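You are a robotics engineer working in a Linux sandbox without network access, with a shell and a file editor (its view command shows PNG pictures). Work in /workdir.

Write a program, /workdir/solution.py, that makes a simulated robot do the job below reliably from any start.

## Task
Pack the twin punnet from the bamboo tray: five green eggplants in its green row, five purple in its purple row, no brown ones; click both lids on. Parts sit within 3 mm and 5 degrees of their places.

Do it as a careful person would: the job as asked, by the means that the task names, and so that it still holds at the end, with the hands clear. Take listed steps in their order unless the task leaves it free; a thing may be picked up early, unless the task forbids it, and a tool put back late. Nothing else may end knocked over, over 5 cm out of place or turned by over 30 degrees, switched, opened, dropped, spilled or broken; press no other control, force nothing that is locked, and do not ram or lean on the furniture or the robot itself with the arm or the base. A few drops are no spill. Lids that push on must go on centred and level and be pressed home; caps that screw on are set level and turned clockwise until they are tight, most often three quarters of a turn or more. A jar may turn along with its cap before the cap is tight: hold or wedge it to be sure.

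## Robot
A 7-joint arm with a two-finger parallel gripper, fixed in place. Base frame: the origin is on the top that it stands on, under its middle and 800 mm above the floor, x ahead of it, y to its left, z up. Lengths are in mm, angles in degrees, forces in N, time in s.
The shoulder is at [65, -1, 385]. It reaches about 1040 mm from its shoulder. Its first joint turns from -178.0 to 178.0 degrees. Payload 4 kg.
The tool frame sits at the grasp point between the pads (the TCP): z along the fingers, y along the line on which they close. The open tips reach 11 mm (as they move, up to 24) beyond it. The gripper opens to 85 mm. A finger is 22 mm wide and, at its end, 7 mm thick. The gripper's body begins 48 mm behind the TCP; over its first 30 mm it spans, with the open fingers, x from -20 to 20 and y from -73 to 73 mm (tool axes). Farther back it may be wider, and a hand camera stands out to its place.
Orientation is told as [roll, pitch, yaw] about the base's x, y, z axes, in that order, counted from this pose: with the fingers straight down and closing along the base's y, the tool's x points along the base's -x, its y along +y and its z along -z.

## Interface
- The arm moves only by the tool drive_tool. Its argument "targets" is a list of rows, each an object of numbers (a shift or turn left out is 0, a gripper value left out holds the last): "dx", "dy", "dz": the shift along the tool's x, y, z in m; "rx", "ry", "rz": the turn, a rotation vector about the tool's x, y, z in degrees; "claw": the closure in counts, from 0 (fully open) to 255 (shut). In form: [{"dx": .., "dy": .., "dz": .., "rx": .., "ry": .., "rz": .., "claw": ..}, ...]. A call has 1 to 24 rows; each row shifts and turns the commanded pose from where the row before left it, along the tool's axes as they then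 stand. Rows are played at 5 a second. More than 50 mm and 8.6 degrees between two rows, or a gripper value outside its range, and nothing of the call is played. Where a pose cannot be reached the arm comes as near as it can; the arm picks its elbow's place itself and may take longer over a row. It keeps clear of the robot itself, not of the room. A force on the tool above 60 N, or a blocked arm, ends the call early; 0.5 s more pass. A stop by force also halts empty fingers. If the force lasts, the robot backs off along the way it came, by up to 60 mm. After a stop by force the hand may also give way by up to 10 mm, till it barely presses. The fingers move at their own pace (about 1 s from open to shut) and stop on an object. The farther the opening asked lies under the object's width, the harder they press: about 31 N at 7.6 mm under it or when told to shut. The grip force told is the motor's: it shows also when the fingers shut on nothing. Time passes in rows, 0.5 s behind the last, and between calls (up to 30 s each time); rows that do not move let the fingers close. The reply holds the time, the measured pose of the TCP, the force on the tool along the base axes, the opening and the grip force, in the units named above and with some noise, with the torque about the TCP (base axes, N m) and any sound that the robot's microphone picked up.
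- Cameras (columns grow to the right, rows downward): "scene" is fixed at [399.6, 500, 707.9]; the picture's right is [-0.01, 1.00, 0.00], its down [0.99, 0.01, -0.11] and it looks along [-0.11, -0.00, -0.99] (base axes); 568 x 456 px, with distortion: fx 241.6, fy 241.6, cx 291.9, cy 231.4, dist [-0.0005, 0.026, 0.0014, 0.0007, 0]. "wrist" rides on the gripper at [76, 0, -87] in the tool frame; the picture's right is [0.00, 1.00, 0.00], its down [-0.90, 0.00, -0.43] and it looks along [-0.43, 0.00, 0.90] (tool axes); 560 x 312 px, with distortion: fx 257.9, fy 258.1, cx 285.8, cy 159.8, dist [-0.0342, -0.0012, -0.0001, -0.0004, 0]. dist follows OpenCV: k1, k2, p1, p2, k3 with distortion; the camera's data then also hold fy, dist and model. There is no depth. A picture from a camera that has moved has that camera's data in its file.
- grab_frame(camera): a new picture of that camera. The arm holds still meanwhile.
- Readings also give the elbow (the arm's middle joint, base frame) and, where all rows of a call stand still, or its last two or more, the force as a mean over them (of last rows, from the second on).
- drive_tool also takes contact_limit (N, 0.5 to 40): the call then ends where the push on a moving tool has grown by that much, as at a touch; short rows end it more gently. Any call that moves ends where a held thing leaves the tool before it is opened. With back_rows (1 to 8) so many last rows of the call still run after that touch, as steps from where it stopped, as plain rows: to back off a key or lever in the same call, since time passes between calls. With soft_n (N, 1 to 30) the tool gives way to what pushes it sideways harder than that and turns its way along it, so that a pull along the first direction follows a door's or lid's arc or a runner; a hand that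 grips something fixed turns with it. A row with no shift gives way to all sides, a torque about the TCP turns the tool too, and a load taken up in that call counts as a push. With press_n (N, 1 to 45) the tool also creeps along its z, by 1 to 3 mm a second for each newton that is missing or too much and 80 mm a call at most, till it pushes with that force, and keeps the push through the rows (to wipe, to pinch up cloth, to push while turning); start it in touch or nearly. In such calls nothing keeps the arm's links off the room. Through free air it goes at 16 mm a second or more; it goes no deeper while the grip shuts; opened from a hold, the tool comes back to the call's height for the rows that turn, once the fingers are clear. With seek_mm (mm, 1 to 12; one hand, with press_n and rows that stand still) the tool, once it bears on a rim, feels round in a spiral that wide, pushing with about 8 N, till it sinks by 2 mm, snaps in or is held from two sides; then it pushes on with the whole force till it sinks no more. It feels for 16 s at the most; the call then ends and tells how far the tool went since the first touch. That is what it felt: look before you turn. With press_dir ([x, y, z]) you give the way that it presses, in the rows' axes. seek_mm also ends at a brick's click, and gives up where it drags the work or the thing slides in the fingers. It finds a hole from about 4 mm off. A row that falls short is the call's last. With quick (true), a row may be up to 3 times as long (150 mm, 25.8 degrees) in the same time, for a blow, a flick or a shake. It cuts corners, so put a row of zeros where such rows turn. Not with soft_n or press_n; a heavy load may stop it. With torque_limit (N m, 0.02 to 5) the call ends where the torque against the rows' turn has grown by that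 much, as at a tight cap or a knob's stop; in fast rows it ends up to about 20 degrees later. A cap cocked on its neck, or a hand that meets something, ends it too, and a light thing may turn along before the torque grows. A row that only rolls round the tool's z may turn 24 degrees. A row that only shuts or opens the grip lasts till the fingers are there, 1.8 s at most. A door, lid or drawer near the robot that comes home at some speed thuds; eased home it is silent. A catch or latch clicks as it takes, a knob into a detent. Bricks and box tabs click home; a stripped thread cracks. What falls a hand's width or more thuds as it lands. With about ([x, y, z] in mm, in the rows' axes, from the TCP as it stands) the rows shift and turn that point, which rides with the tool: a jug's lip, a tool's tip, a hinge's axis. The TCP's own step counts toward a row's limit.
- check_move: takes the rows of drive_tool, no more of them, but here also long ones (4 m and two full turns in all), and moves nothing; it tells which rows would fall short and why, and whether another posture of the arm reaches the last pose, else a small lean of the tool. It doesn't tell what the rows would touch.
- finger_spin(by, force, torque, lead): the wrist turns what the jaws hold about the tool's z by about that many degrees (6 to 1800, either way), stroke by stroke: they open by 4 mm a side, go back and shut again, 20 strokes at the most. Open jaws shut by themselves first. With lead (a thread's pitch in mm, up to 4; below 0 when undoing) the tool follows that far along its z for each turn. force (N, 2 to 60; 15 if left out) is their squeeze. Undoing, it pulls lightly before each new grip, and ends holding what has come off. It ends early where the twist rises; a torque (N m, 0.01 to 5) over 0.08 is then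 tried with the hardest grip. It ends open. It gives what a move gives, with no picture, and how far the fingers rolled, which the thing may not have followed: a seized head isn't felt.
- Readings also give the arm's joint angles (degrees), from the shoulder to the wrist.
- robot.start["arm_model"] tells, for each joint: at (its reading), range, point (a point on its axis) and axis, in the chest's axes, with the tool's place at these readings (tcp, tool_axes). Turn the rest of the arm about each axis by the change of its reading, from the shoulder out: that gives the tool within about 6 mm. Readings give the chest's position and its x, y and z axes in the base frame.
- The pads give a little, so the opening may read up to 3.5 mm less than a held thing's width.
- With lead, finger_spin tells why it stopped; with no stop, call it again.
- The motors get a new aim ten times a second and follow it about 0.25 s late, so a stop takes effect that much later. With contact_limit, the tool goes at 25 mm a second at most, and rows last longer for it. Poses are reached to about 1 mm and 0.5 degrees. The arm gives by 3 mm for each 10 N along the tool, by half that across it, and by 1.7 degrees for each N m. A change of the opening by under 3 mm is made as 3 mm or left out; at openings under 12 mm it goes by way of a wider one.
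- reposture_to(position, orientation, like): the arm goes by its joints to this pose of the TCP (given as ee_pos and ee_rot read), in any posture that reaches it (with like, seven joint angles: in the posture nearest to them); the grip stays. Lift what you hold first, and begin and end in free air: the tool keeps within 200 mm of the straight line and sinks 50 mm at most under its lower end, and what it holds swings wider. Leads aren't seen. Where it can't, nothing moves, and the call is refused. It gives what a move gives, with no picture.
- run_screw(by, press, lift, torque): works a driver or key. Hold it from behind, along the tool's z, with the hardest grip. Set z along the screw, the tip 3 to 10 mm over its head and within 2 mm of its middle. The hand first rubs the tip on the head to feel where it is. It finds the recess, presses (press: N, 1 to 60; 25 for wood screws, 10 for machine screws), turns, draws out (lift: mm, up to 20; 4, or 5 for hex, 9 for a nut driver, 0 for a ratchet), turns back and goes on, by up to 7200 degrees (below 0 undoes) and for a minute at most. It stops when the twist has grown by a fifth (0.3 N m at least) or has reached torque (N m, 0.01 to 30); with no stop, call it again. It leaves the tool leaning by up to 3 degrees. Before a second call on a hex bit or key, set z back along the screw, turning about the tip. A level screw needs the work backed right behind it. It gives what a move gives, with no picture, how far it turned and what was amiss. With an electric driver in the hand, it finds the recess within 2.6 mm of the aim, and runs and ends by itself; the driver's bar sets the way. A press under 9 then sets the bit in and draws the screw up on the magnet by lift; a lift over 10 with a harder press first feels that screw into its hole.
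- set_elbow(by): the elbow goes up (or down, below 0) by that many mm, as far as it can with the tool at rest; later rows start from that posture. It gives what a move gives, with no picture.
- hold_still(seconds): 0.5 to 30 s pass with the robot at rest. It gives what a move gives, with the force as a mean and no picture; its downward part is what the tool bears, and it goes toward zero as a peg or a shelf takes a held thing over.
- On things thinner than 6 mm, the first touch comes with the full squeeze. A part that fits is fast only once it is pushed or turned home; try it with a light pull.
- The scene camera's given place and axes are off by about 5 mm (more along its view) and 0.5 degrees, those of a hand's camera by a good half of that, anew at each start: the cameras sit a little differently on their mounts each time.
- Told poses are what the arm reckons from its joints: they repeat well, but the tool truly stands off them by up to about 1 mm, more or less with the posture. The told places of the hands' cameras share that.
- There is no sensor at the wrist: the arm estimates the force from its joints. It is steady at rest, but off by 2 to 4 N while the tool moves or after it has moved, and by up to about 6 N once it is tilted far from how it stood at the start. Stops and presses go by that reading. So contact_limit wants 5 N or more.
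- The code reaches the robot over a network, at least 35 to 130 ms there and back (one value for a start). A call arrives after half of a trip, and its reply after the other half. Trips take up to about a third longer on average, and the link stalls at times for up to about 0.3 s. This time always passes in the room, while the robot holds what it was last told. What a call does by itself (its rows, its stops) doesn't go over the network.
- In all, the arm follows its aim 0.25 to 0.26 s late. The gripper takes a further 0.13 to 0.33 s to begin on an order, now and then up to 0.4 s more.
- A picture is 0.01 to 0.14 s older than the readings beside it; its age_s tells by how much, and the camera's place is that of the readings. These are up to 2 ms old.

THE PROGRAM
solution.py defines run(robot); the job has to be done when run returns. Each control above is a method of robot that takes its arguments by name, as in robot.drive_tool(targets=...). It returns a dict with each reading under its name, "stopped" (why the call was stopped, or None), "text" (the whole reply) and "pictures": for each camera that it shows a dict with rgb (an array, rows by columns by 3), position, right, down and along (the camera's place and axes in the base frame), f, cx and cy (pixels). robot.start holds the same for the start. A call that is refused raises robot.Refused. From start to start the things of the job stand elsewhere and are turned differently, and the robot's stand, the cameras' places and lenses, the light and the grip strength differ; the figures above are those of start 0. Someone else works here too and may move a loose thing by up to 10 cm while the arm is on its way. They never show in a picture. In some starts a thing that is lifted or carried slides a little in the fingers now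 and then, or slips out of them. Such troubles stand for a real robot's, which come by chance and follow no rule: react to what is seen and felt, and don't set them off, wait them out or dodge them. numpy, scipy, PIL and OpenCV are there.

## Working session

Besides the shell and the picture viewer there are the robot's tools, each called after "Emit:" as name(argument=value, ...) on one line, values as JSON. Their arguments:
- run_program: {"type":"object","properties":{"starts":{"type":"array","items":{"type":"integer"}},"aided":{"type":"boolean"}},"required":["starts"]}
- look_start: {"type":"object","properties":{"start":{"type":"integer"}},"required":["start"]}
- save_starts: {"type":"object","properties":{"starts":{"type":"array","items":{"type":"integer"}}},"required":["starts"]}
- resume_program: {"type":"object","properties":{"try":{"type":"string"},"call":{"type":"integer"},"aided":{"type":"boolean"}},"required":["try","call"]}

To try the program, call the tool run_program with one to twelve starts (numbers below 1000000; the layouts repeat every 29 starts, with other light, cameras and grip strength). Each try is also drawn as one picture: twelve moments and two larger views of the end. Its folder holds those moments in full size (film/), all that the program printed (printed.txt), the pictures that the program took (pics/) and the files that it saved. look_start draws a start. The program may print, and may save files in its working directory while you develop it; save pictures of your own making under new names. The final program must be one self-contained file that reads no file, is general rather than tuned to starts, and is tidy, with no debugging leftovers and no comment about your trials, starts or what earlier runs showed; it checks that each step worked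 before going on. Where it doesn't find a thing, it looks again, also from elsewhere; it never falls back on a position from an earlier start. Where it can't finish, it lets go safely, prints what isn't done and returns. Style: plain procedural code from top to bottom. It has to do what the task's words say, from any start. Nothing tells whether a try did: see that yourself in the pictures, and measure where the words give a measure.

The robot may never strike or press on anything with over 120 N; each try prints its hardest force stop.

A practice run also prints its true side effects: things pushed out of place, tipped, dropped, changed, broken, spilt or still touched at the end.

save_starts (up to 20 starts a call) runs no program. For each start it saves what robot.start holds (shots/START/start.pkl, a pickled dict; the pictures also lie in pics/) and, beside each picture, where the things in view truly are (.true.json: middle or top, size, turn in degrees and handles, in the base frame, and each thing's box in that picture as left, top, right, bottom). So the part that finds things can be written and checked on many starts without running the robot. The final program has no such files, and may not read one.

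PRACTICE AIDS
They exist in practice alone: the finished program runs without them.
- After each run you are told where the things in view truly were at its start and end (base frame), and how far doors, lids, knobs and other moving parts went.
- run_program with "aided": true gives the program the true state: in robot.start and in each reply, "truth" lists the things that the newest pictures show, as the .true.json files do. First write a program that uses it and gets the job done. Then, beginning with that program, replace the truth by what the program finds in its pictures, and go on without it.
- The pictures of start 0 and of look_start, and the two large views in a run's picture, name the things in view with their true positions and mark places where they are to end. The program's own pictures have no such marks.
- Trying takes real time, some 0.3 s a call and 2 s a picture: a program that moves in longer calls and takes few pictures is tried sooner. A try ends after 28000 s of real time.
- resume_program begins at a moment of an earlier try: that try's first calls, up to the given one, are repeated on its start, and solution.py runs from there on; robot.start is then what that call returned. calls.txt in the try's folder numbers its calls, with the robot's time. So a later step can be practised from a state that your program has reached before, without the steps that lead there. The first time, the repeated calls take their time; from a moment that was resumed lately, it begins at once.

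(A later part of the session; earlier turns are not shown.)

View /workdir/dev/over0.png

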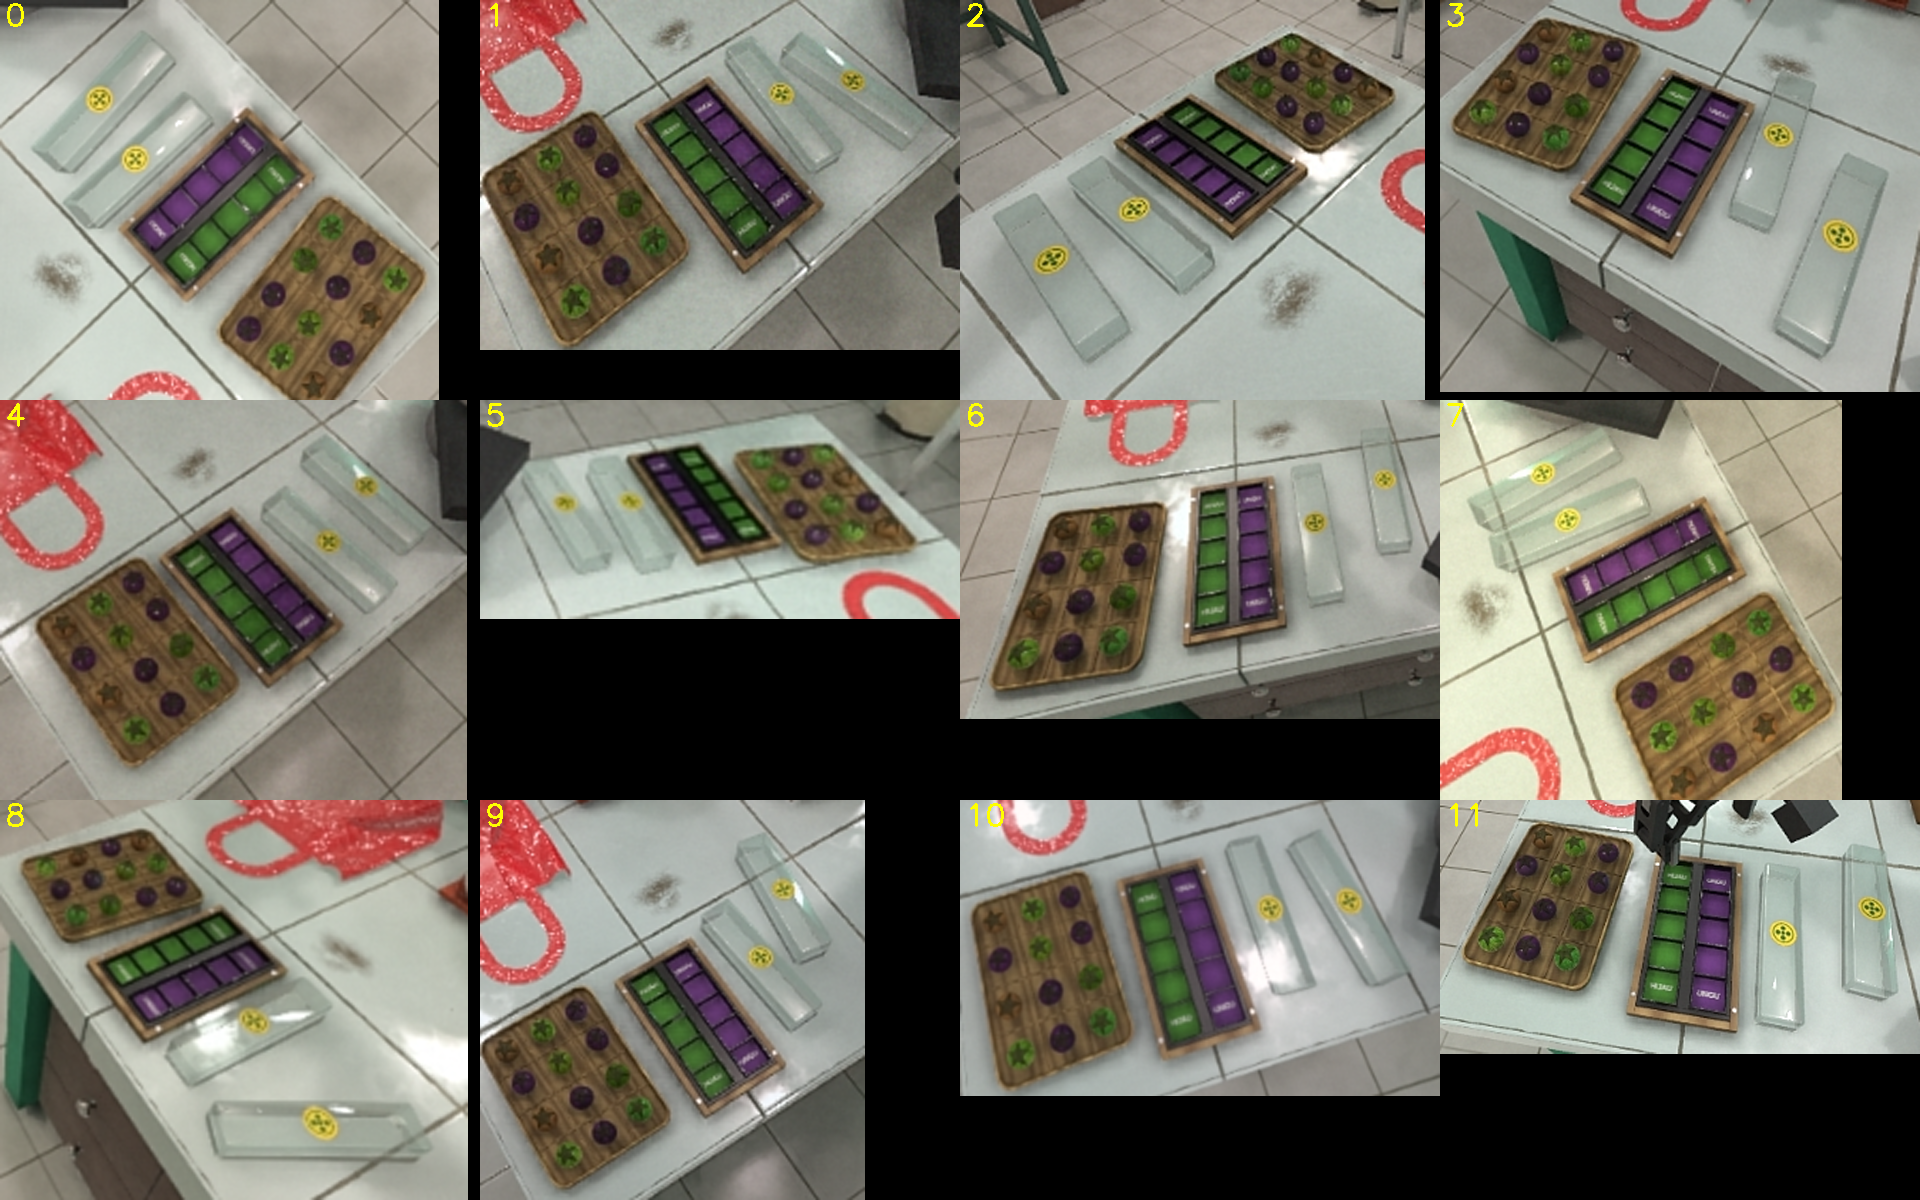

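View /workdir/dev/over1.png

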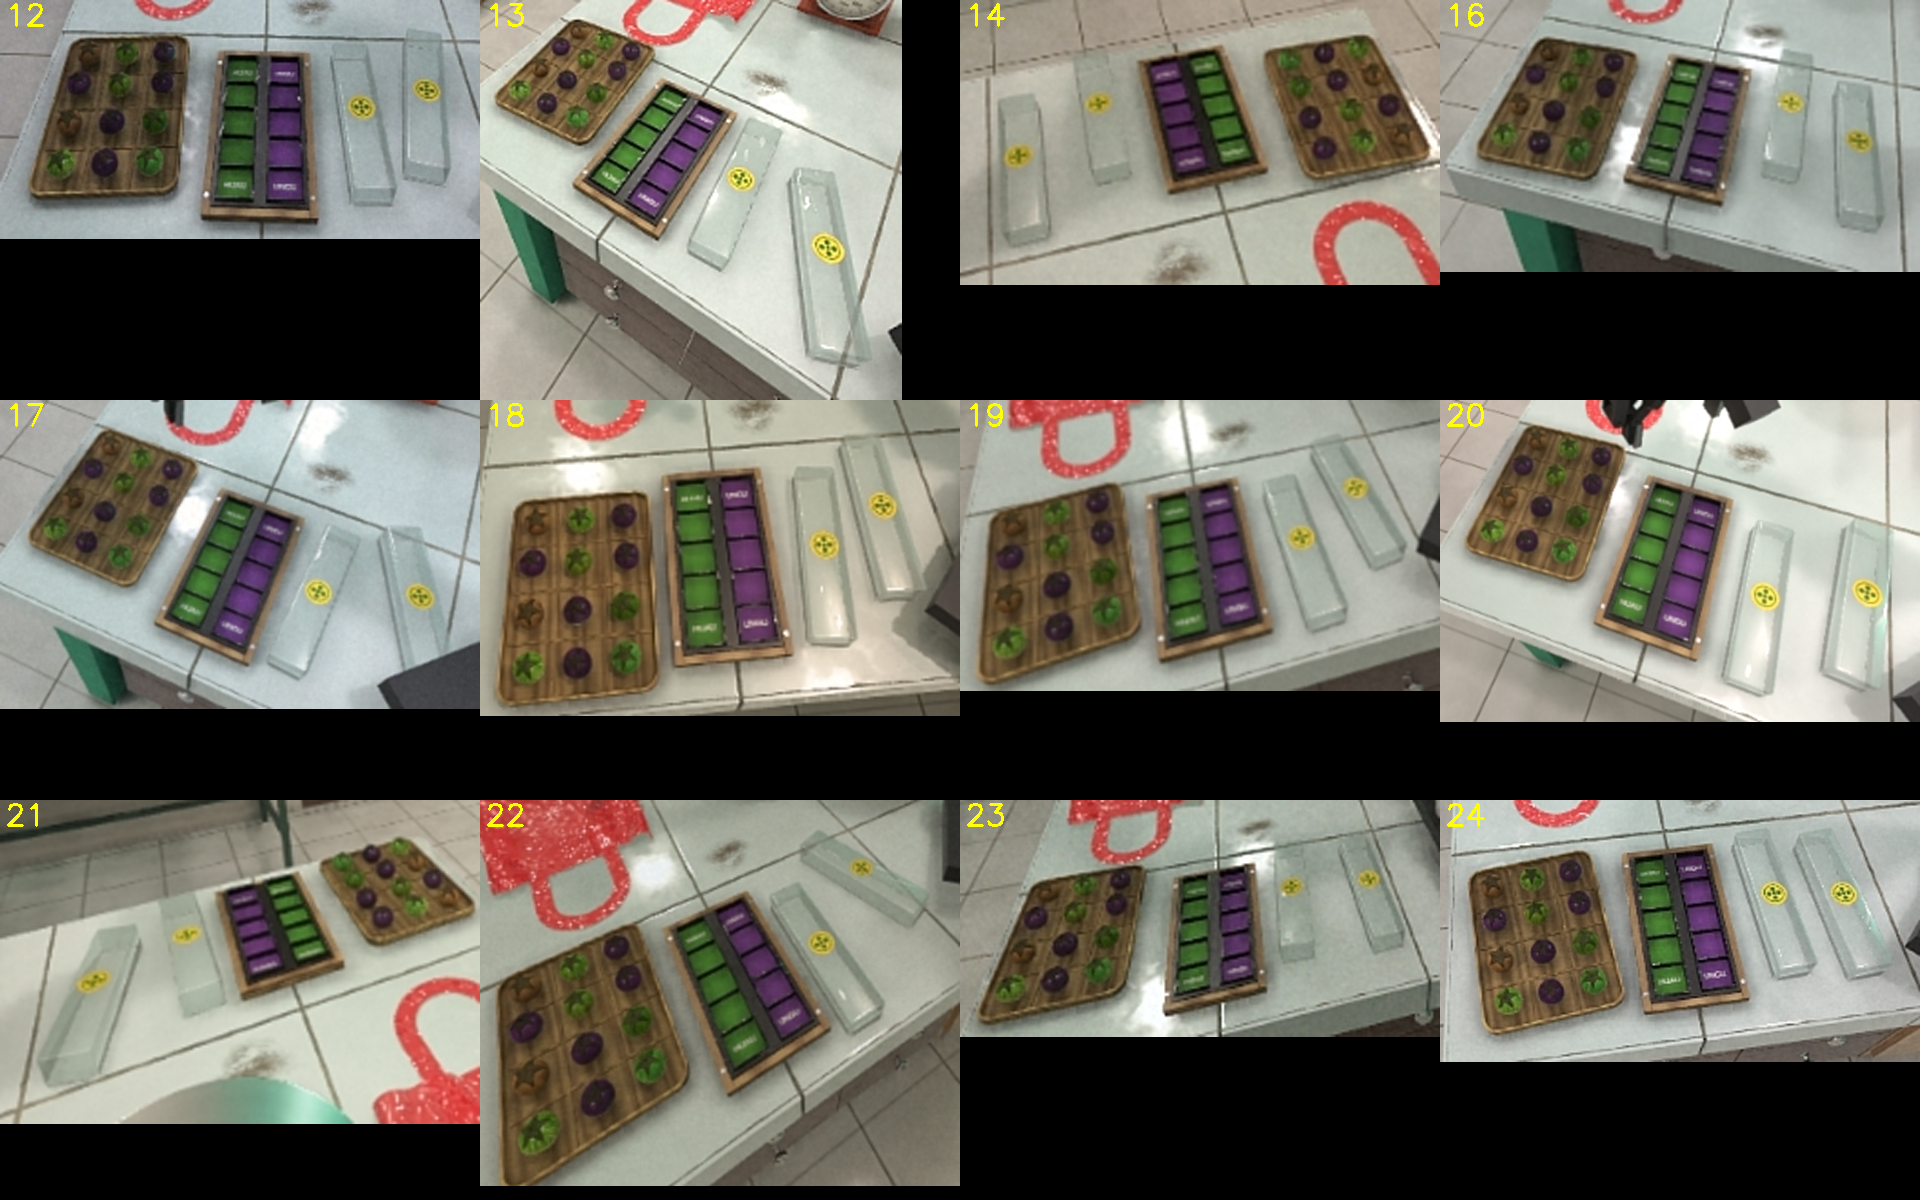

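View /workdir/dev/over2.png

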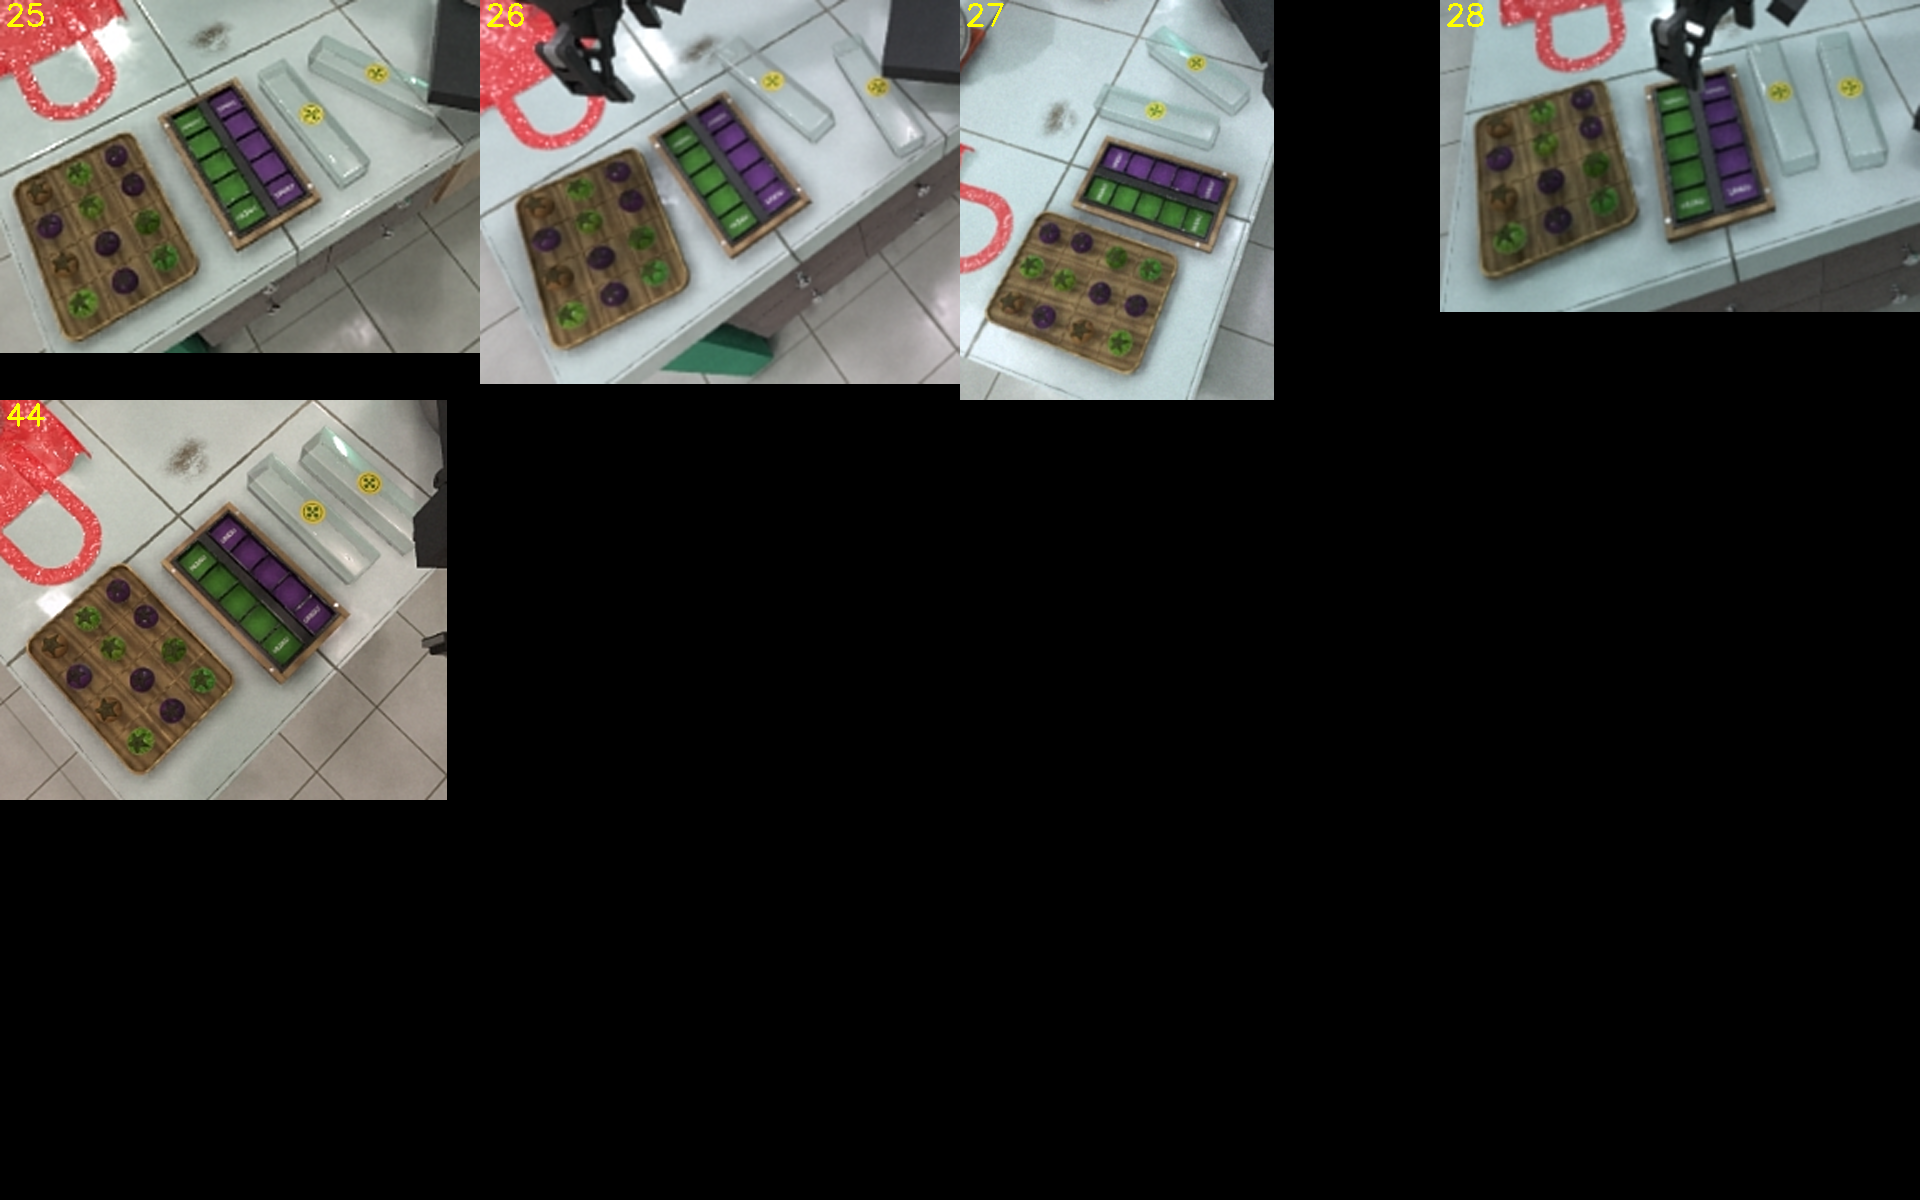

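```bash
cd /workdir; python3 -c "
import json
for s in (11,20,24):
  for t in json.load(open(f'shots/{s}/pics/000_scene.true.json'))['things']: print(t)
  print()
"; cat shots/*/pics/*.true.json | grep -o '"name": "[^"]*"' | sort | uniq -c
```

```text
{'name': 'trimmed eggplant', 'centre': [531.0, 568.0, 24.0], 'size': [35.0, 34.0, 39.0], 'yaw': 6.0, 'tilt': 3, 'foot_top_z': [4.0, 45.0], 'box': [165, 298, 184, 316]}
{'name': 'trimmed eggplant', 'centre': [488.0, 533.0, 24.0], 'size': [35.0, 34.0, 39.0], 'yaw': 146.0, 'tilt': 3, 'foot_top_z': [4.0, 45.0], 'box': [191, 304, 209, 323]}
{'name': 'trimmed eggplant', 'centre': [446.0, 495.0, 24.0], 'size': [35.0, 34.0, 39.0], 'yaw': -29.0, 'tilt': 3, 'foot_top_z': [4.0, 45.0], 'box': [218, 310, 236, 329]}
{'name': 'trimmed eggplant', 'centre': [527.0, 489.0, 24.0], 'size': [35.0, 34.0, 39.0], 'yaw': 41.0, 'tilt': 3, 'foot_top_z': [4.0, 45.0], 'box': [202, 277, 220, 294]}
{'name': 'trimmed eggplant', 'centre': [483.0, 451.0, 24.0], 'size': [35.0, 34.0, 39.0], 'yaw': 32.0, 'tilt': 3, 'foot_top_z': [4.0, 45.0], 'box': [229, 284, 247, 301]}
{'name': 'trimmed eggplant', 'centre': [612.0, 477.0, 24.0], 'size': [35.0, 34.0, 39.0], 'yaw': -109.0, 'tilt': 3, 'foot_top_z': [4.0, 45.0], 'box': [191, 248, 207, 263]}
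{'name': 'trimmed eggplant', 'centre': [566.0, 442.0, 24.0], 'size': [35.0, 34.0, 39.0], 'yaw': -55.0, 'tilt': 3, 'foot_top_z': [4.0, 45.0], 'box': [214, 254, 231, 270]}
{'name': 'trimmed eggplant', 'centre': [519.0, 402.0, 24.0], 'size': [35.0, 34.0, 39.0], 'yaw': 118.0, 'tilt': 3, 'foot_top_z': [4.0, 45.0], 'box': [241, 259, 257, 275]}
{'name': 'trimmed eggplant', 'centre': [600.0, 398.0, 24.0], 'size': [35.0, 34.0, 39.0], 'yaw': -169.0, 'tilt': 3, 'foot_top_z': [4.0, 45.0], 'box': [225, 234, 240, 249]}
{'name': 'trimmed eggplant', 'centre': [557.0, 361.0, 24.0], 'size': [35.0, 34.0, 39.0], 'yaw': -143.0, 'tilt': 3, 'foot_top_z': [4.0, 45.0], 'box': [248, 239, 264, 254]}
{'name': 'punnet lid', 'centre': [294.0, 244.0, 21.0], 'size': [53.0, 223.0, 41.0], 'yaw': -137.0, 'tilt': 0, 'foot_top_z': [0.0, 41.0], 'box': [358, 253, 394, 372]}
{'name': 'punnet lid', 'centre': [245.0, 116.0, 21.0], 'size': [53.0, 223.0, 41.0], 'yaw': -142.0, 'tilt': 0, 'foot_top_z': [0.0, 41.0], 'box': [420, 240, 460, 351]}
{'name': 'twin punnet', 'centre': [379.0, 332.0, 18.0], 'size': [119.0, 227.0, 17.0], 'yaw': -135.0, 'tilt': 0, 'foot_top_z': [9.0, 26.0], 'box': [276, 251, 346, 364]}
{'name': 'bamboo tray', 'centre': [546.0, 463.0, 8.0], 'size': [186.0, 250.0, 16.0], 'yaw': -140.0, 'tilt': 0, 'foot_top_z': [0.0, 16.0], 'box': [153, 224, 274, 343]}
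{'name': 'spoiled eggplant', 'centre': [573.0, 524.0, 24.0], 'size': [35.0, 34.0, 39.0], 'yaw': 139.0, 'tilt': 3, 'foot_top_z': [4.0, 45.0], 'box': [178, 271, 195, 288]}
{'name': 'spoiled eggplant', 'centre': [646.0, 433.0, 24.0], 'size': [35.0, 34.0, 39.0], 'yaw': 168.0, 'tilt': 3, 'foot_top_z': [4.0, 45.0], 'box': [202, 228, 218, 244]}

{'name': 'trimmed eggplant', 'centre': [524.0, 550.0, 24.0], 'size': [35.0, 34.0, 39.0], 'yaw': 14.0, 'tilt': 3, 'foot_top_z': [4.0, 45.0], 'box': [207, 251, 223, 265]}
{'name': 'trimmed eggplant', 'centre': [486.0, 510.0, 24.0], 'size': [35.0, 34.0, 39.0], 'yaw': 154.0, 'tilt': 3, 'foot_top_z': [4.0, 45.0], 'box': [230, 256, 244, 272]}
{'name': 'trimmed eggplant', 'centre': [449.0, 467.0, 24.0], 'size': [35.0, 34.0, 39.0], 'yaw': -21.0, 'tilt': 3, 'foot_top_z': [4.0, 45.0], 'box': [253, 263, 268, 278]}
{'name': 'trimmed eggplant', 'centre': [530.0, 471.0, 24.0], 'size': [35.0, 34.0, 39.0], 'yaw': 48.0, 'tilt': 3, 'foot_top_z': [4.0, 45.0], 'box': [239, 235, 253, 250]}
{'name': 'trimmed eggplant', 'centre': [491.0, 429.0, 24.0], 'size': [35.0, 34.0, 39.0], 'yaw': 40.0, 'tilt': 3, 'foot_top_z': [4.0, 45.0], 'box': [261, 241, 277, 256]}
{'name': 'trimmed eggplant', 'centre': [616.0, 472.0, 24.0], 'size': [35.0, 34.0, 39.0], 'yaw': -101.0, 'tilt': 3, 'foot_top_z': [4.0, 45.0], 'box': [227, 210, 241, 223]}
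{'name': 'trimmed eggplant', 'centre': [575.0, 431.0, 24.0], 'size': [35.0, 34.0, 39.0], 'yaw': -48.0, 'tilt': 3, 'foot_top_z': [4.0, 45.0], 'box': [248, 216, 262, 230]}
{'name': 'trimmed eggplant', 'centre': [535.0, 384.0, 24.0], 'size': [35.0, 34.0, 39.0], 'yaw': 126.0, 'tilt': 3, 'foot_top_z': [4.0, 45.0], 'box': [272, 221, 285, 235]}
{'name': 'trimmed eggplant', 'centre': [615.0, 392.0, 24.0], 'size': [35.0, 34.0, 39.0], 'yaw': -161.0, 'tilt': 3, 'foot_top_z': [4.0, 45.0], 'box': [257, 199, 270, 212]}
{'name': 'trimmed eggplant', 'centre': [577.0, 349.0, 24.0], 'size': [35.0, 34.0, 39.0], 'yaw': -135.0, 'tilt': 3, 'foot_top_z': [4.0, 45.0], 'box': [277, 204, 291, 218]}
{'name': 'punnet lid', 'centre': [269.0, 257.0, 21.0], 'size': [53.0, 223.0, 41.0], 'yaw': 45.0, 'tilt': 0, 'foot_top_z': [0.0, 41.0], 'box': [359, 251, 407, 364]}
{'name': 'punnet lid', 'centre': [217.0, 135.0, 21.0], 'size': [53.0, 223.0, 41.0], 'yaw': -140.0, 'tilt': 0, 'foot_top_z': [0.0, 41.0], 'box': [421, 249, 471, 361]}
{'name': 'twin punnet', 'centre': [379.0, 332.0, 18.0], 'size': [119.0, 227.0, 17.0], 'yaw': -135.0, 'tilt': 0, 'foot_top_z': [9.0, 26.0], 'box': [285, 226, 363, 333]}
{'name': 'bamboo tray', 'centre': [552.0, 449.0, 8.0], 'size': [186.0, 250.0, 16.0], 'yaw': -132.0, 'tilt': 0, 'foot_top_z': [0.0, 16.0], 'box': [197, 190, 300, 290]}
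{'name': 'spoiled eggplant', 'centre': [570.0, 513.0, 24.0], 'size': [35.0, 34.0, 39.0], 'yaw': 147.0, 'tilt': 3, 'foot_top_z': [4.0, 45.0], 'box': [218, 229, 231, 244]}
{'name': 'spoiled eggplant', 'centre': [655.0, 433.0, 24.0], 'size': [35.0, 34.0, 39.0], 'yaw': 176.0, 'tilt': 3, 'foot_top_z': [4.0, 45.0], 'box': [237, 194, 250, 207]}

{'name': 'trimmed eggplant', 'centre': [488.0, 565.0, 24.0], 'size': [35.0, 34.0, 39.0], 'yaw': 17.0, 'tilt': 3, 'foot_top_z': [4.0, 45.0], 'box': [214, 285, 229, 300]}
{'name': 'trimmed eggplant', 'centre': [453.0, 523.0, 24.0], 'size': [35.0, 34.0, 39.0], 'yaw': 157.0, 'tilt': 3, 'foot_top_z': [4.0, 45.0], 'box': [238, 280, 253, 295]}
{'name': 'trimmed eggplant', 'centre': [418.0, 478.0, 24.0], 'size': [35.0, 34.0, 39.0], 'yaw': -17.0, 'tilt': 3, 'foot_top_z': [4.0, 45.0], 'box': [261, 275, 276, 288]}
{'name': 'trimmed eggplant', 'centre': [500.0, 487.0, 24.0], 'size': [35.0, 34.0, 39.0], 'yaw': 52.0, 'tilt': 3, 'foot_top_z': [4.0, 45.0], 'box': [233, 258, 248, 272]}
{'name': 'trimmed eggplant', 'centre': [463.0, 442.0, 24.0], 'size': [35.0, 34.0, 39.0], 'yaw': 44.0, 'tilt': 3, 'foot_top_z': [4.0, 45.0], 'box': [257, 253, 271, 267]}
{'name': 'trimmed eggplant', 'centre': [585.0, 492.0, 24.0], 'size': [35.0, 34.0, 39.0], 'yaw': -98.0, 'tilt': 3, 'foot_top_z': [4.0, 45.0], 'box': [207, 241, 221, 255]}
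{'name': 'trimmed eggplant', 'centre': [546.0, 449.0, 24.0], 'size': [35.0, 34.0, 39.0], 'yaw': -44.0, 'tilt': 3, 'foot_top_z': [4.0, 45.0], 'box': [230, 237, 244, 251]}
{'name': 'trimmed eggplant', 'centre': [509.0, 400.0, 24.0], 'size': [35.0, 34.0, 39.0], 'yaw': 129.0, 'tilt': 3, 'foot_top_z': [4.0, 45.0], 'box': [254, 232, 267, 245]}
{'name': 'trimmed eggplant', 'centre': [589.0, 412.0, 24.0], 'size': [35.0, 34.0, 39.0], 'yaw': -158.0, 'tilt': 3, 'foot_top_z': [4.0, 45.0], 'box': [228, 219, 241, 232]}
{'name': 'trimmed eggplant', 'centre': [553.0, 368.0, 24.0], 'size': [35.0, 34.0, 39.0], 'yaw': -132.0, 'tilt': 3, 'foot_top_z': [4.0, 45.0], 'box': [249, 214, 262, 227]}
{'name': 'punnet lid', 'centre': [294.0, 231.0, 21.0], 'size': [53.0, 223.0, 41.0], 'yaw': -132.0, 'tilt': 0, 'foot_top_z': [0.0, 41.0], 'box': [344, 198, 391, 281]}
{'name': 'punnet lid', 'centre': [217.0, 172.0, 21.0], 'size': [53.0, 223.0, 41.0], 'yaw': -131.0, 'tilt': 0, 'foot_top_z': [0.0, 41.0], 'box': [378, 197, 433, 282]}
{'name': 'twin punnet', 'centre': [379.0, 332.0, 18.0], 'size': [119.0, 227.0, 17.0], 'yaw': -135.0, 'tilt': 0, 'foot_top_z': [9.0, 26.0], 'box': [288, 209, 350, 294]}
{'name': 'bamboo tray', 'centre': [522.0, 466.0, 8.0], 'size': [186.0, 250.0, 16.0], 'yaw': -129.0, 'tilt': 0, 'foot_top_z': [0.0, 16.0], 'box': [199, 209, 285, 311]}
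{'name': 'spoiled eggplant', 'centre': [537.0, 531.0, 24.0], 'size': [35.0, 34.0, 39.0], 'yaw': 150.0, 'tilt': 3, 'foot_top_z': [4.0, 45.0], 'box': [210, 262, 224, 277]}
{'name': 'spoiled eggplant', 'centre': [627.0, 456.0, 24.0], 'size': [35.0, 34.0, 39.0], 'yaw': 179.0, 'tilt': 3, 'foot_top_z': [4.0, 45.0], 'box': [206, 223, 219, 236]}

     28 "name": "bamboo tray"
     12 "name": "dial scale cradle"
      8 "name": "dial scale"
    116 "name": "punnet lid"
      4 "name": "red carrier bag"
     18 "name": "scale bowl"
     14 "name": "scale needle"
     42 "name": "spoiled eggplant"
    580 "name": "trimmed eggplant"
     50 "name": "twin punnet"
      8 "name": "zero screw"
```

```bash
cd /workdir; cat > dev/lib.py <<'E'
import pickle, time
import numpy as np, cv2
from scipy.spatial.transform import Rotation as Rot
R0 = np.diag([-1.0, 1.0, -1.0])
S = {}
def rot_of(rpy): return Rot.from_euler('xyz', rpy, degrees=True).as_matrix() @ R0
def down(yaw, lean=0.0):
    return Rot.from_euler('z', yaw, degrees=True).as_matrix() @ R0 @ Rot.from_euler('y', lean, degrees=True).as_matrix()
def note(r):
    S['r'] = r; S['p'] = np.array(r['ee_pos']); S['R'] = rot_of(r['ee_rot']); return r
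def rows_to(p0, Ra, p1, Rb, step=45.0, turn=8.0, claw=None):
    rv = Rot.from_matrix(Ra.T @ Rb).as_rotvec(degrees=True)
    n = max(1, int(np.ceil(np.linalg.norm(p1-p0)/step)), int(np.ceil(np.linalg.norm(rv)/turn)))
    rows=[]; R=Ra
    for i in range(n):
        d = R.T @ (p1-p0)/n/1000
        row = dict(dx=float(d[0]),dy=float(d[1]),dz=float(d[2]),rx=float(rv[0]/n),ry=float(rv[1]/n),rz=float(rv[2]/n))
        if claw is not None: row['claw']=int(claw)
        rows.append(row); R = R @ Rot.from_rotvec(rv/n, degrees=True).as_matrix()
    return rows
def go(robot, p, R, step=45.0, claw=None, **kw):
    rows = rows_to(S['p'], S['R'], np.array(p,float), R, step, claw=claw)
    for i in range(0,len(rows),24):
        r = note(robot.drive_tool(targets=rows[i:i+24], **kw))
        if r['stopped']: print('STOP', r['stopped']); break
    e = Rot.from_matrix(S['R'].T@R).as_rotvec(degrees=True)
    print('go', np.round(p,1), 'err', (S['p']-p).round(2), e.round(2), 't', r['clock'], 'F', r['ft_force'], 'w', r['width'], r['grip_force'], list(r.get('pictures',{}) or {}))
    return r
N=[0]
def snap(robot, name, cam='wrist'):
    r = robot.grab_frame(camera=cam)
    pickle.dump(r, open(f'{N[0]:03d}_{name}.pkl','wb')); N[0]+=1
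    return r
E
cat > dev/ex1.py <<'E'
def run(robot):
    note(robot.start)
    T = robot.start['truth']
    if isinstance(T,dict): T=T['things']
    pun = [t for t in T if t['name']=='twin punnet'][0]
    lids = [t for t in T if t['name']=='punnet lid']
    eggs = [t for t in T if 'eggplant' in t['name']]
    c = np.array(pun['centre']); yaw = (pun['yaw']+180+180)%360-180
    ec = np.mean([e['centre'] for e in eggs],0)
    def view(name, tgt, yaw, dist, lean):
        R = down(yaw, lean)
        along = R@np.array([-0.43,0,0.9026])
        cam = np.array(tgt)-along*dist
        r=go(robot, cam-R@np.array([76,0,-87.]), R)
        r=snap(robot,name)
        return r
    r=view('p_high', c, yaw, 350, 25.5); print(r['text']); print(r.keys())
    view('p_top', c, yaw, 170, 25.5)
    view('p_0', c, yaw, 180, 0)
    view('p_obl', c, yaw, 190, -25)
    view('p_90', c, yaw+90, 180, 0)
    view('p_-90', c, yaw-90, 190, -20)
    view('t_top', ec, yaw, 220, 25.5)
    view('t_0', ec, yaw, 200, 0)
    view('t_obl', ec, yaw, 200, -25)
    l=np.array(lids[0]['centre'])
    view('l_top', l, yaw, 200, 25.5)
    view('l_0', l, yaw, 200, 0)
    view('l_90', l, yaw+90, 210, -20)
    for claw in (0,50,100,130,160,200,255):
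        r=note(robot.drive_tool(targets=[dict(claw=claw)])); print(claw,r['width'],r['grip_force'],r['clock'])
        snap(robot,f'claw{claw}')
    print(r['text'])
E
cat dev/lib.py dev/ex1.py > solution.py
```

```text
(no output)
```

Emit:
run_program(starts=[11], aided=true)

```text
start 11: the program ran to its end; ended at 39 s after 38 calls; force stops 0; side effects: none; picture: runs/004_start11/film.png
truly, at the start (base frame, mm): trimmed eggplant middle [531.0, 568.0, 24.0], turned 6.0 degrees; trimmed eggplant middle [488.0, 533.0, 24.0], turned 146.0 degrees; trimmed eggplant middle [446.0, 495.0, 24.0], turned -29.0 degrees; trimmed eggplant middle [527.0, 489.0, 24.0], turned 41.0 degrees; trimmed eggplant middle [483.0, 451.0, 24.0], turned 32.0 degrees; trimmed eggplant middle [612.0, 477.0, 24.0], turned -109.0 degrees; trimmed eggplant middle [566.0, 442.0, 24.0], turned -55.0 degrees; trimmed eggplant middle [519.0, 402.0, 24.0], turned 118.0 degrees; trimmed eggplant middle [600.0, 398.0, 24.0], turned -169.0 degrees; trimmed eggplant middle [557.0, 361.0, 24.0], turned -143.0 degrees; punnet lid middle [294.0, 244.0, 21.0], turned -137.0 degrees; punnet lid middle [245.0, 116.0, 21.0], turned -142.0 degrees; twin punnet middle [379.0, 332.0, 18.0], turned -135.0 degrees; bamboo tray middle [546.0, 463.0, 8.0], turned -140.0 degrees; spoiled eggplant middle [573.0, 524.0, 24.0], turned 139.0 degrees; spoiled eggplant middle [646.0, 433.0, 24.0], turned 168.0 degrees
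truly, at the end (base frame, mm): trimmed eggplant middle [531.0, 568.0, 24.0], turned 6.0 degrees; trimmed eggplant middle [488.0, 533.0, 24.0], turned 146.0 degrees; trimmed eggplant middle [446.0, 495.0, 24.0], turned -29.0 degrees; trimmed eggplant middle [527.0, 489.0, 24.0], turned 41.0 degrees; trimmed eggplant middle [483.0, 451.0, 24.0], turned 32.0 degrees; trimmed eggplant middle [612.0, 477.0, 24.0], turned -109.0 degrees; trimmed eggplant middle [566.0, 442.0, 24.0], turned -55.0 degrees; trimmed eggplant middle [519.0, 402.0, 24.0], turned 118.0 degrees; trimmed eggplant middle [600.0, 398.0, 24.0], turned -169.0 degrees; trimmed eggplant middle [557.0, 361.0, 24.0], turned -143.0 degrees; punnet lid middle [294.0, 244.0, 21.0], turned -137.0 degrees; punnet lid middle [245.0, 116.0, 21.0], turned -142.0 degrees; twin punnet middle [379.0, 332.0, 18.0], turned -135.0 degrees; bamboo tray middle [546.0, 463.0, 8.0], turned -140.0 degrees; spoiled eggplant middle [646.0, 433.0, 24.0], turned 168.0 degrees; scale needle middle [608.0, -85.0, 94.0], turned to -0.0 degrees (shut -60.0, open 410.0)
truly, parts that move: scale needle turns from -60 (shut) to 410 (open) degrees: -0 at the start, -0 to -0 on the way, -0 at the end
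go [401.1 354.1 256.7] err [-0.34 -0.44 -0.18] [ 0.17 -0.2   0.27] t 2.1 F [0.7, -0.7, 1.6] w 85.1 0.0 []
taken
dict_keys(['stopped', 'text', 'taken', 'truth', 'pictures'])
go [401.1 354.1  76.7] err [ 1.02  0.92 -0.52] [-0.26  0.1  -0.09] t 3.8 F [-0.1, -0.5, 1.8] w 85.1 0.1 []
go [378.  331.   93.5] err [ 0.79 -0.11  0.83] [ 0.2  0.1 -0.3] t 5.4 F [-0.6, 0.3, -0.6] w 85.1 0.1 []
go [350.1 303.1  92.2] err [-0.1  -0.3  -0.17] [-0.02 -0.2   0.18] t 7.4 F [0.1, 0.3, 2.1] w 85.1 0.1 []
go [380.  331.   93.5] err [ 0.21  0.49 -0.07] [-0.2 -0.1  0.2] t 11.2 F [-0.9, -0.8, 0.9] w 85.1 0.1 []
go [354.8 356.2  95.4] err [ 12.02 -12.52  -1.15] [-1.566e+01 -2.000e-02 -8.847e+01] t 14.4 F [-0.7, -0.2, 1.1] w 85.1 0.1 []
go [567.8 486.5 132.7] err [-80.66 -57.41 -14.61] [-9.55 -5.68 69.45] t 18.3 F [-0.7, -0.8, 2.0] w 85.1 0.2 []
go [538.6 457.3 117.5] err [ 0.2  -0.15  0.48] [-0.2 -0.  -0.2] t 21.1 F [-1.6, -0.5, -0.8] w 85.1 0.0 []
go [511.3 430.1 104.5] err [-0.41 -0.06 -0.73] [0.13 0.2  0.27] t 22.9 F [0.7, -0.6, -0.4] w 85.1 0.0 []
go [316.1 266.1 109.7] err [-0.29  0.31  1.59] [-0.01  0.1  -0.18] t 25.1 F [0.2, 0.5, 2.0] w 85.1 0.1 []
go [286.9 236.9 114.5] err [ 0.87  0.47 -0.52] [ 0.3 -0.1  0.1] t 26.7 F [0.0, -0.9, -0.6] w 85.1 0.0 []
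go [328.3 209.7 112.5] err [-0.5  -0.7   0.23] [ 0.23  0.2  -0.19] t 30.0 F [-1.1, 0.0, 0.4] w 85.1 0.0 []
0 85.1 0.0 31.0
50 68.4 0.1 32.4
100 52.4 0.0 33.7
130 41.9 0.0 35.1
160 32.0 0.0 36.5
200 18.0 0.1 37.9
255 0.0 18.2 39.3
clock: 39.3
ee_pos: [327.4, 209.4, 112.7]
ee_rot: [0.3, -20.1, 134.7]
ft_force: [-1.6, -0.6, -0.5]
mean force: [-1.56, -0.63, -0.48]
ft_torque: [0.05, -0.32, -0.09]
width: 0.0
grip_force: 18.2
joint angles: [39.2, 42.7, 25.1, 122.5, 124.1, -43.4, 166.0]
elbow: [286.0, 177.2, 692.0]
joints allow a turn about the tool's z of: [360.0, -60.0]
chest position: [0.1, -0.0, 384.9]
chest axes: [[1.0, 0.0, 0.0], [0.0, 1.0, 0.0], [0.0, 0.0, 1.0]]
```

```bash
cd /workdir; ls runs/004_start11 runs/004_start11/*/; cat runs/004_start11/calls.txt | cut -c1-200 | head -40; cat > dev/mont.py <<'E'
import sys,pickle,cv2,numpy as np,os
def load(f):
    if f.endswith('pkl'):
        r=pickle.load(open(f,'rb'))
        if 'pictures' in r: r=list(r['pictures'].values())[0]
        return r['rgb'][...,::-1].copy()
    return cv2.imread(f)
out=sys.argv[1];k=float(sys.argv[2]);nc=int(sys.argv[3]);ims=[]
for f in sys.argv[4:]:
    im=cv2.resize(load(f),None,fx=k,fy=k,interpolation=cv2.INTER_CUBIC)
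    cv2.putText(im,os.path.basename(f),(5,18),0,0.6,(0,255,255),1);ims.append(im)
H=max(i.shape[0] for i in ims);W=max(i.shape[1] for i in ims)
ims=[cv2.copyMakeBorder(i,0,H-i.shape[0],0,W-i.shape[1],0) for i in ims]
while len(ims)%nc: ims.append(np.zeros_like(ims[0]))
cv2.imwrite(out,np.vstack([np.hstack(ims[i:i+nc]) for i in range(0,len(ims),nc)]))
E
cd runs/004_start11; python3 ../../dev/mont.py ../../dev/a.png 1.75 2 00[0-5]*.pkl; python3 ../../dev/mont.py ../../dev/b.png 1.75 2 00[6-9]*.pkl 01[01]*.pkl
```

```text
runs/004_start11:
000_p_high.pkl
001_p_top.pkl
002_p_0.pkl
003_p_obl.pkl
004_p_90.pkl
005_p_-90.pkl
006_t_top.pkl
007_t_0.pkl
008_t_obl.pkl
009_l_top.pkl
010_l_0.pkl
011_l_90.pkl
012_claw0.pkl
013_claw50.pkl
014_claw100.pkl
015_claw130.pkl
016_claw160.pkl
017_claw200.pkl
018_claw255.pkl
calls.txt
film
film.png
pics
printed.txt
solution.py

runs/004_start11/film/:
00_0s.png
01_5s.png
02_5s.png
03_11s.png
04_18s.png
05_18s.png
06_25s.png
07_25s.png
08_30s.png
09_35s.png
10_35s.png
11_39s.png

runs/004_start11/pics/:
000_scene.json
000_scene.png
000_wrist.json
000_wrist.png
002_wrist.json
002_wrist.png
004_wrist.json
004_wrist.png
007_wrist.json
007_wrist.png
009_wrist.json
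009_wrist.png
012_wrist.json
012_wrist.png
014_wrist.json
014_wrist.png
017_wrist.json
017_wrist.png
019_wrist.json
019_wrist.png
021_wrist.json
021_wrist.png
024_wrist.json
024_wrist.png
026_wrist.json
026_wrist.png
028_wrist.json
028_wrist.png
031_wrist.json
031_wrist.png
033_wrist.json
033_wrist.png
035_wrist.json
035_wrist.png
037_wrist.json
037_wrist.png
040_wrist.json
040_wrist.png
042_wrist.json
042_wrist.png
044_wrist.json
044_wrist.png
1 2.1 s drive_tool
2 2.2 s grab_frame
3 3.8 s drive_tool
4 4.0 s grab_frame
5 5.4 s drive_tool
6 5.5 s grab_frame
7 7.4 s drive_tool
8 7.5 s grab_frame
9 11.2 s drive_tool
10 11.4 s grab_frame
11 14.4 s drive_tool
12 14.6 s grab_frame
13 18.3 s drive_tool
14 18.4 s grab_frame
15 21.1 s drive_tool
16 21.2 s grab_frame
17 22.9 s drive_tool
18 23.0 s grab_frame
19 25.1 s drive_tool
20 25.2 s grab_frame
21 26.7 s drive_tool
22 26.8 s grab_frame
23 30.0 s drive_tool
24 30.1 s grab_frame
25 31.0 s drive_tool
26 31.1 s grab_frame
27 32.4 s drive_tool
28 32.5 s grab_frame
29 33.7 s drive_tool
30 33.9 s grab_frame
31 35.1 s drive_tool
32 35.3 s grab_frame
33 36.5 s drive_tool
34 36.6 s grab_frame
35 37.9 s drive_tool
36 38.0 s grab_frame
37 39.3 s drive_tool
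38 39.4 s grab_frame
```

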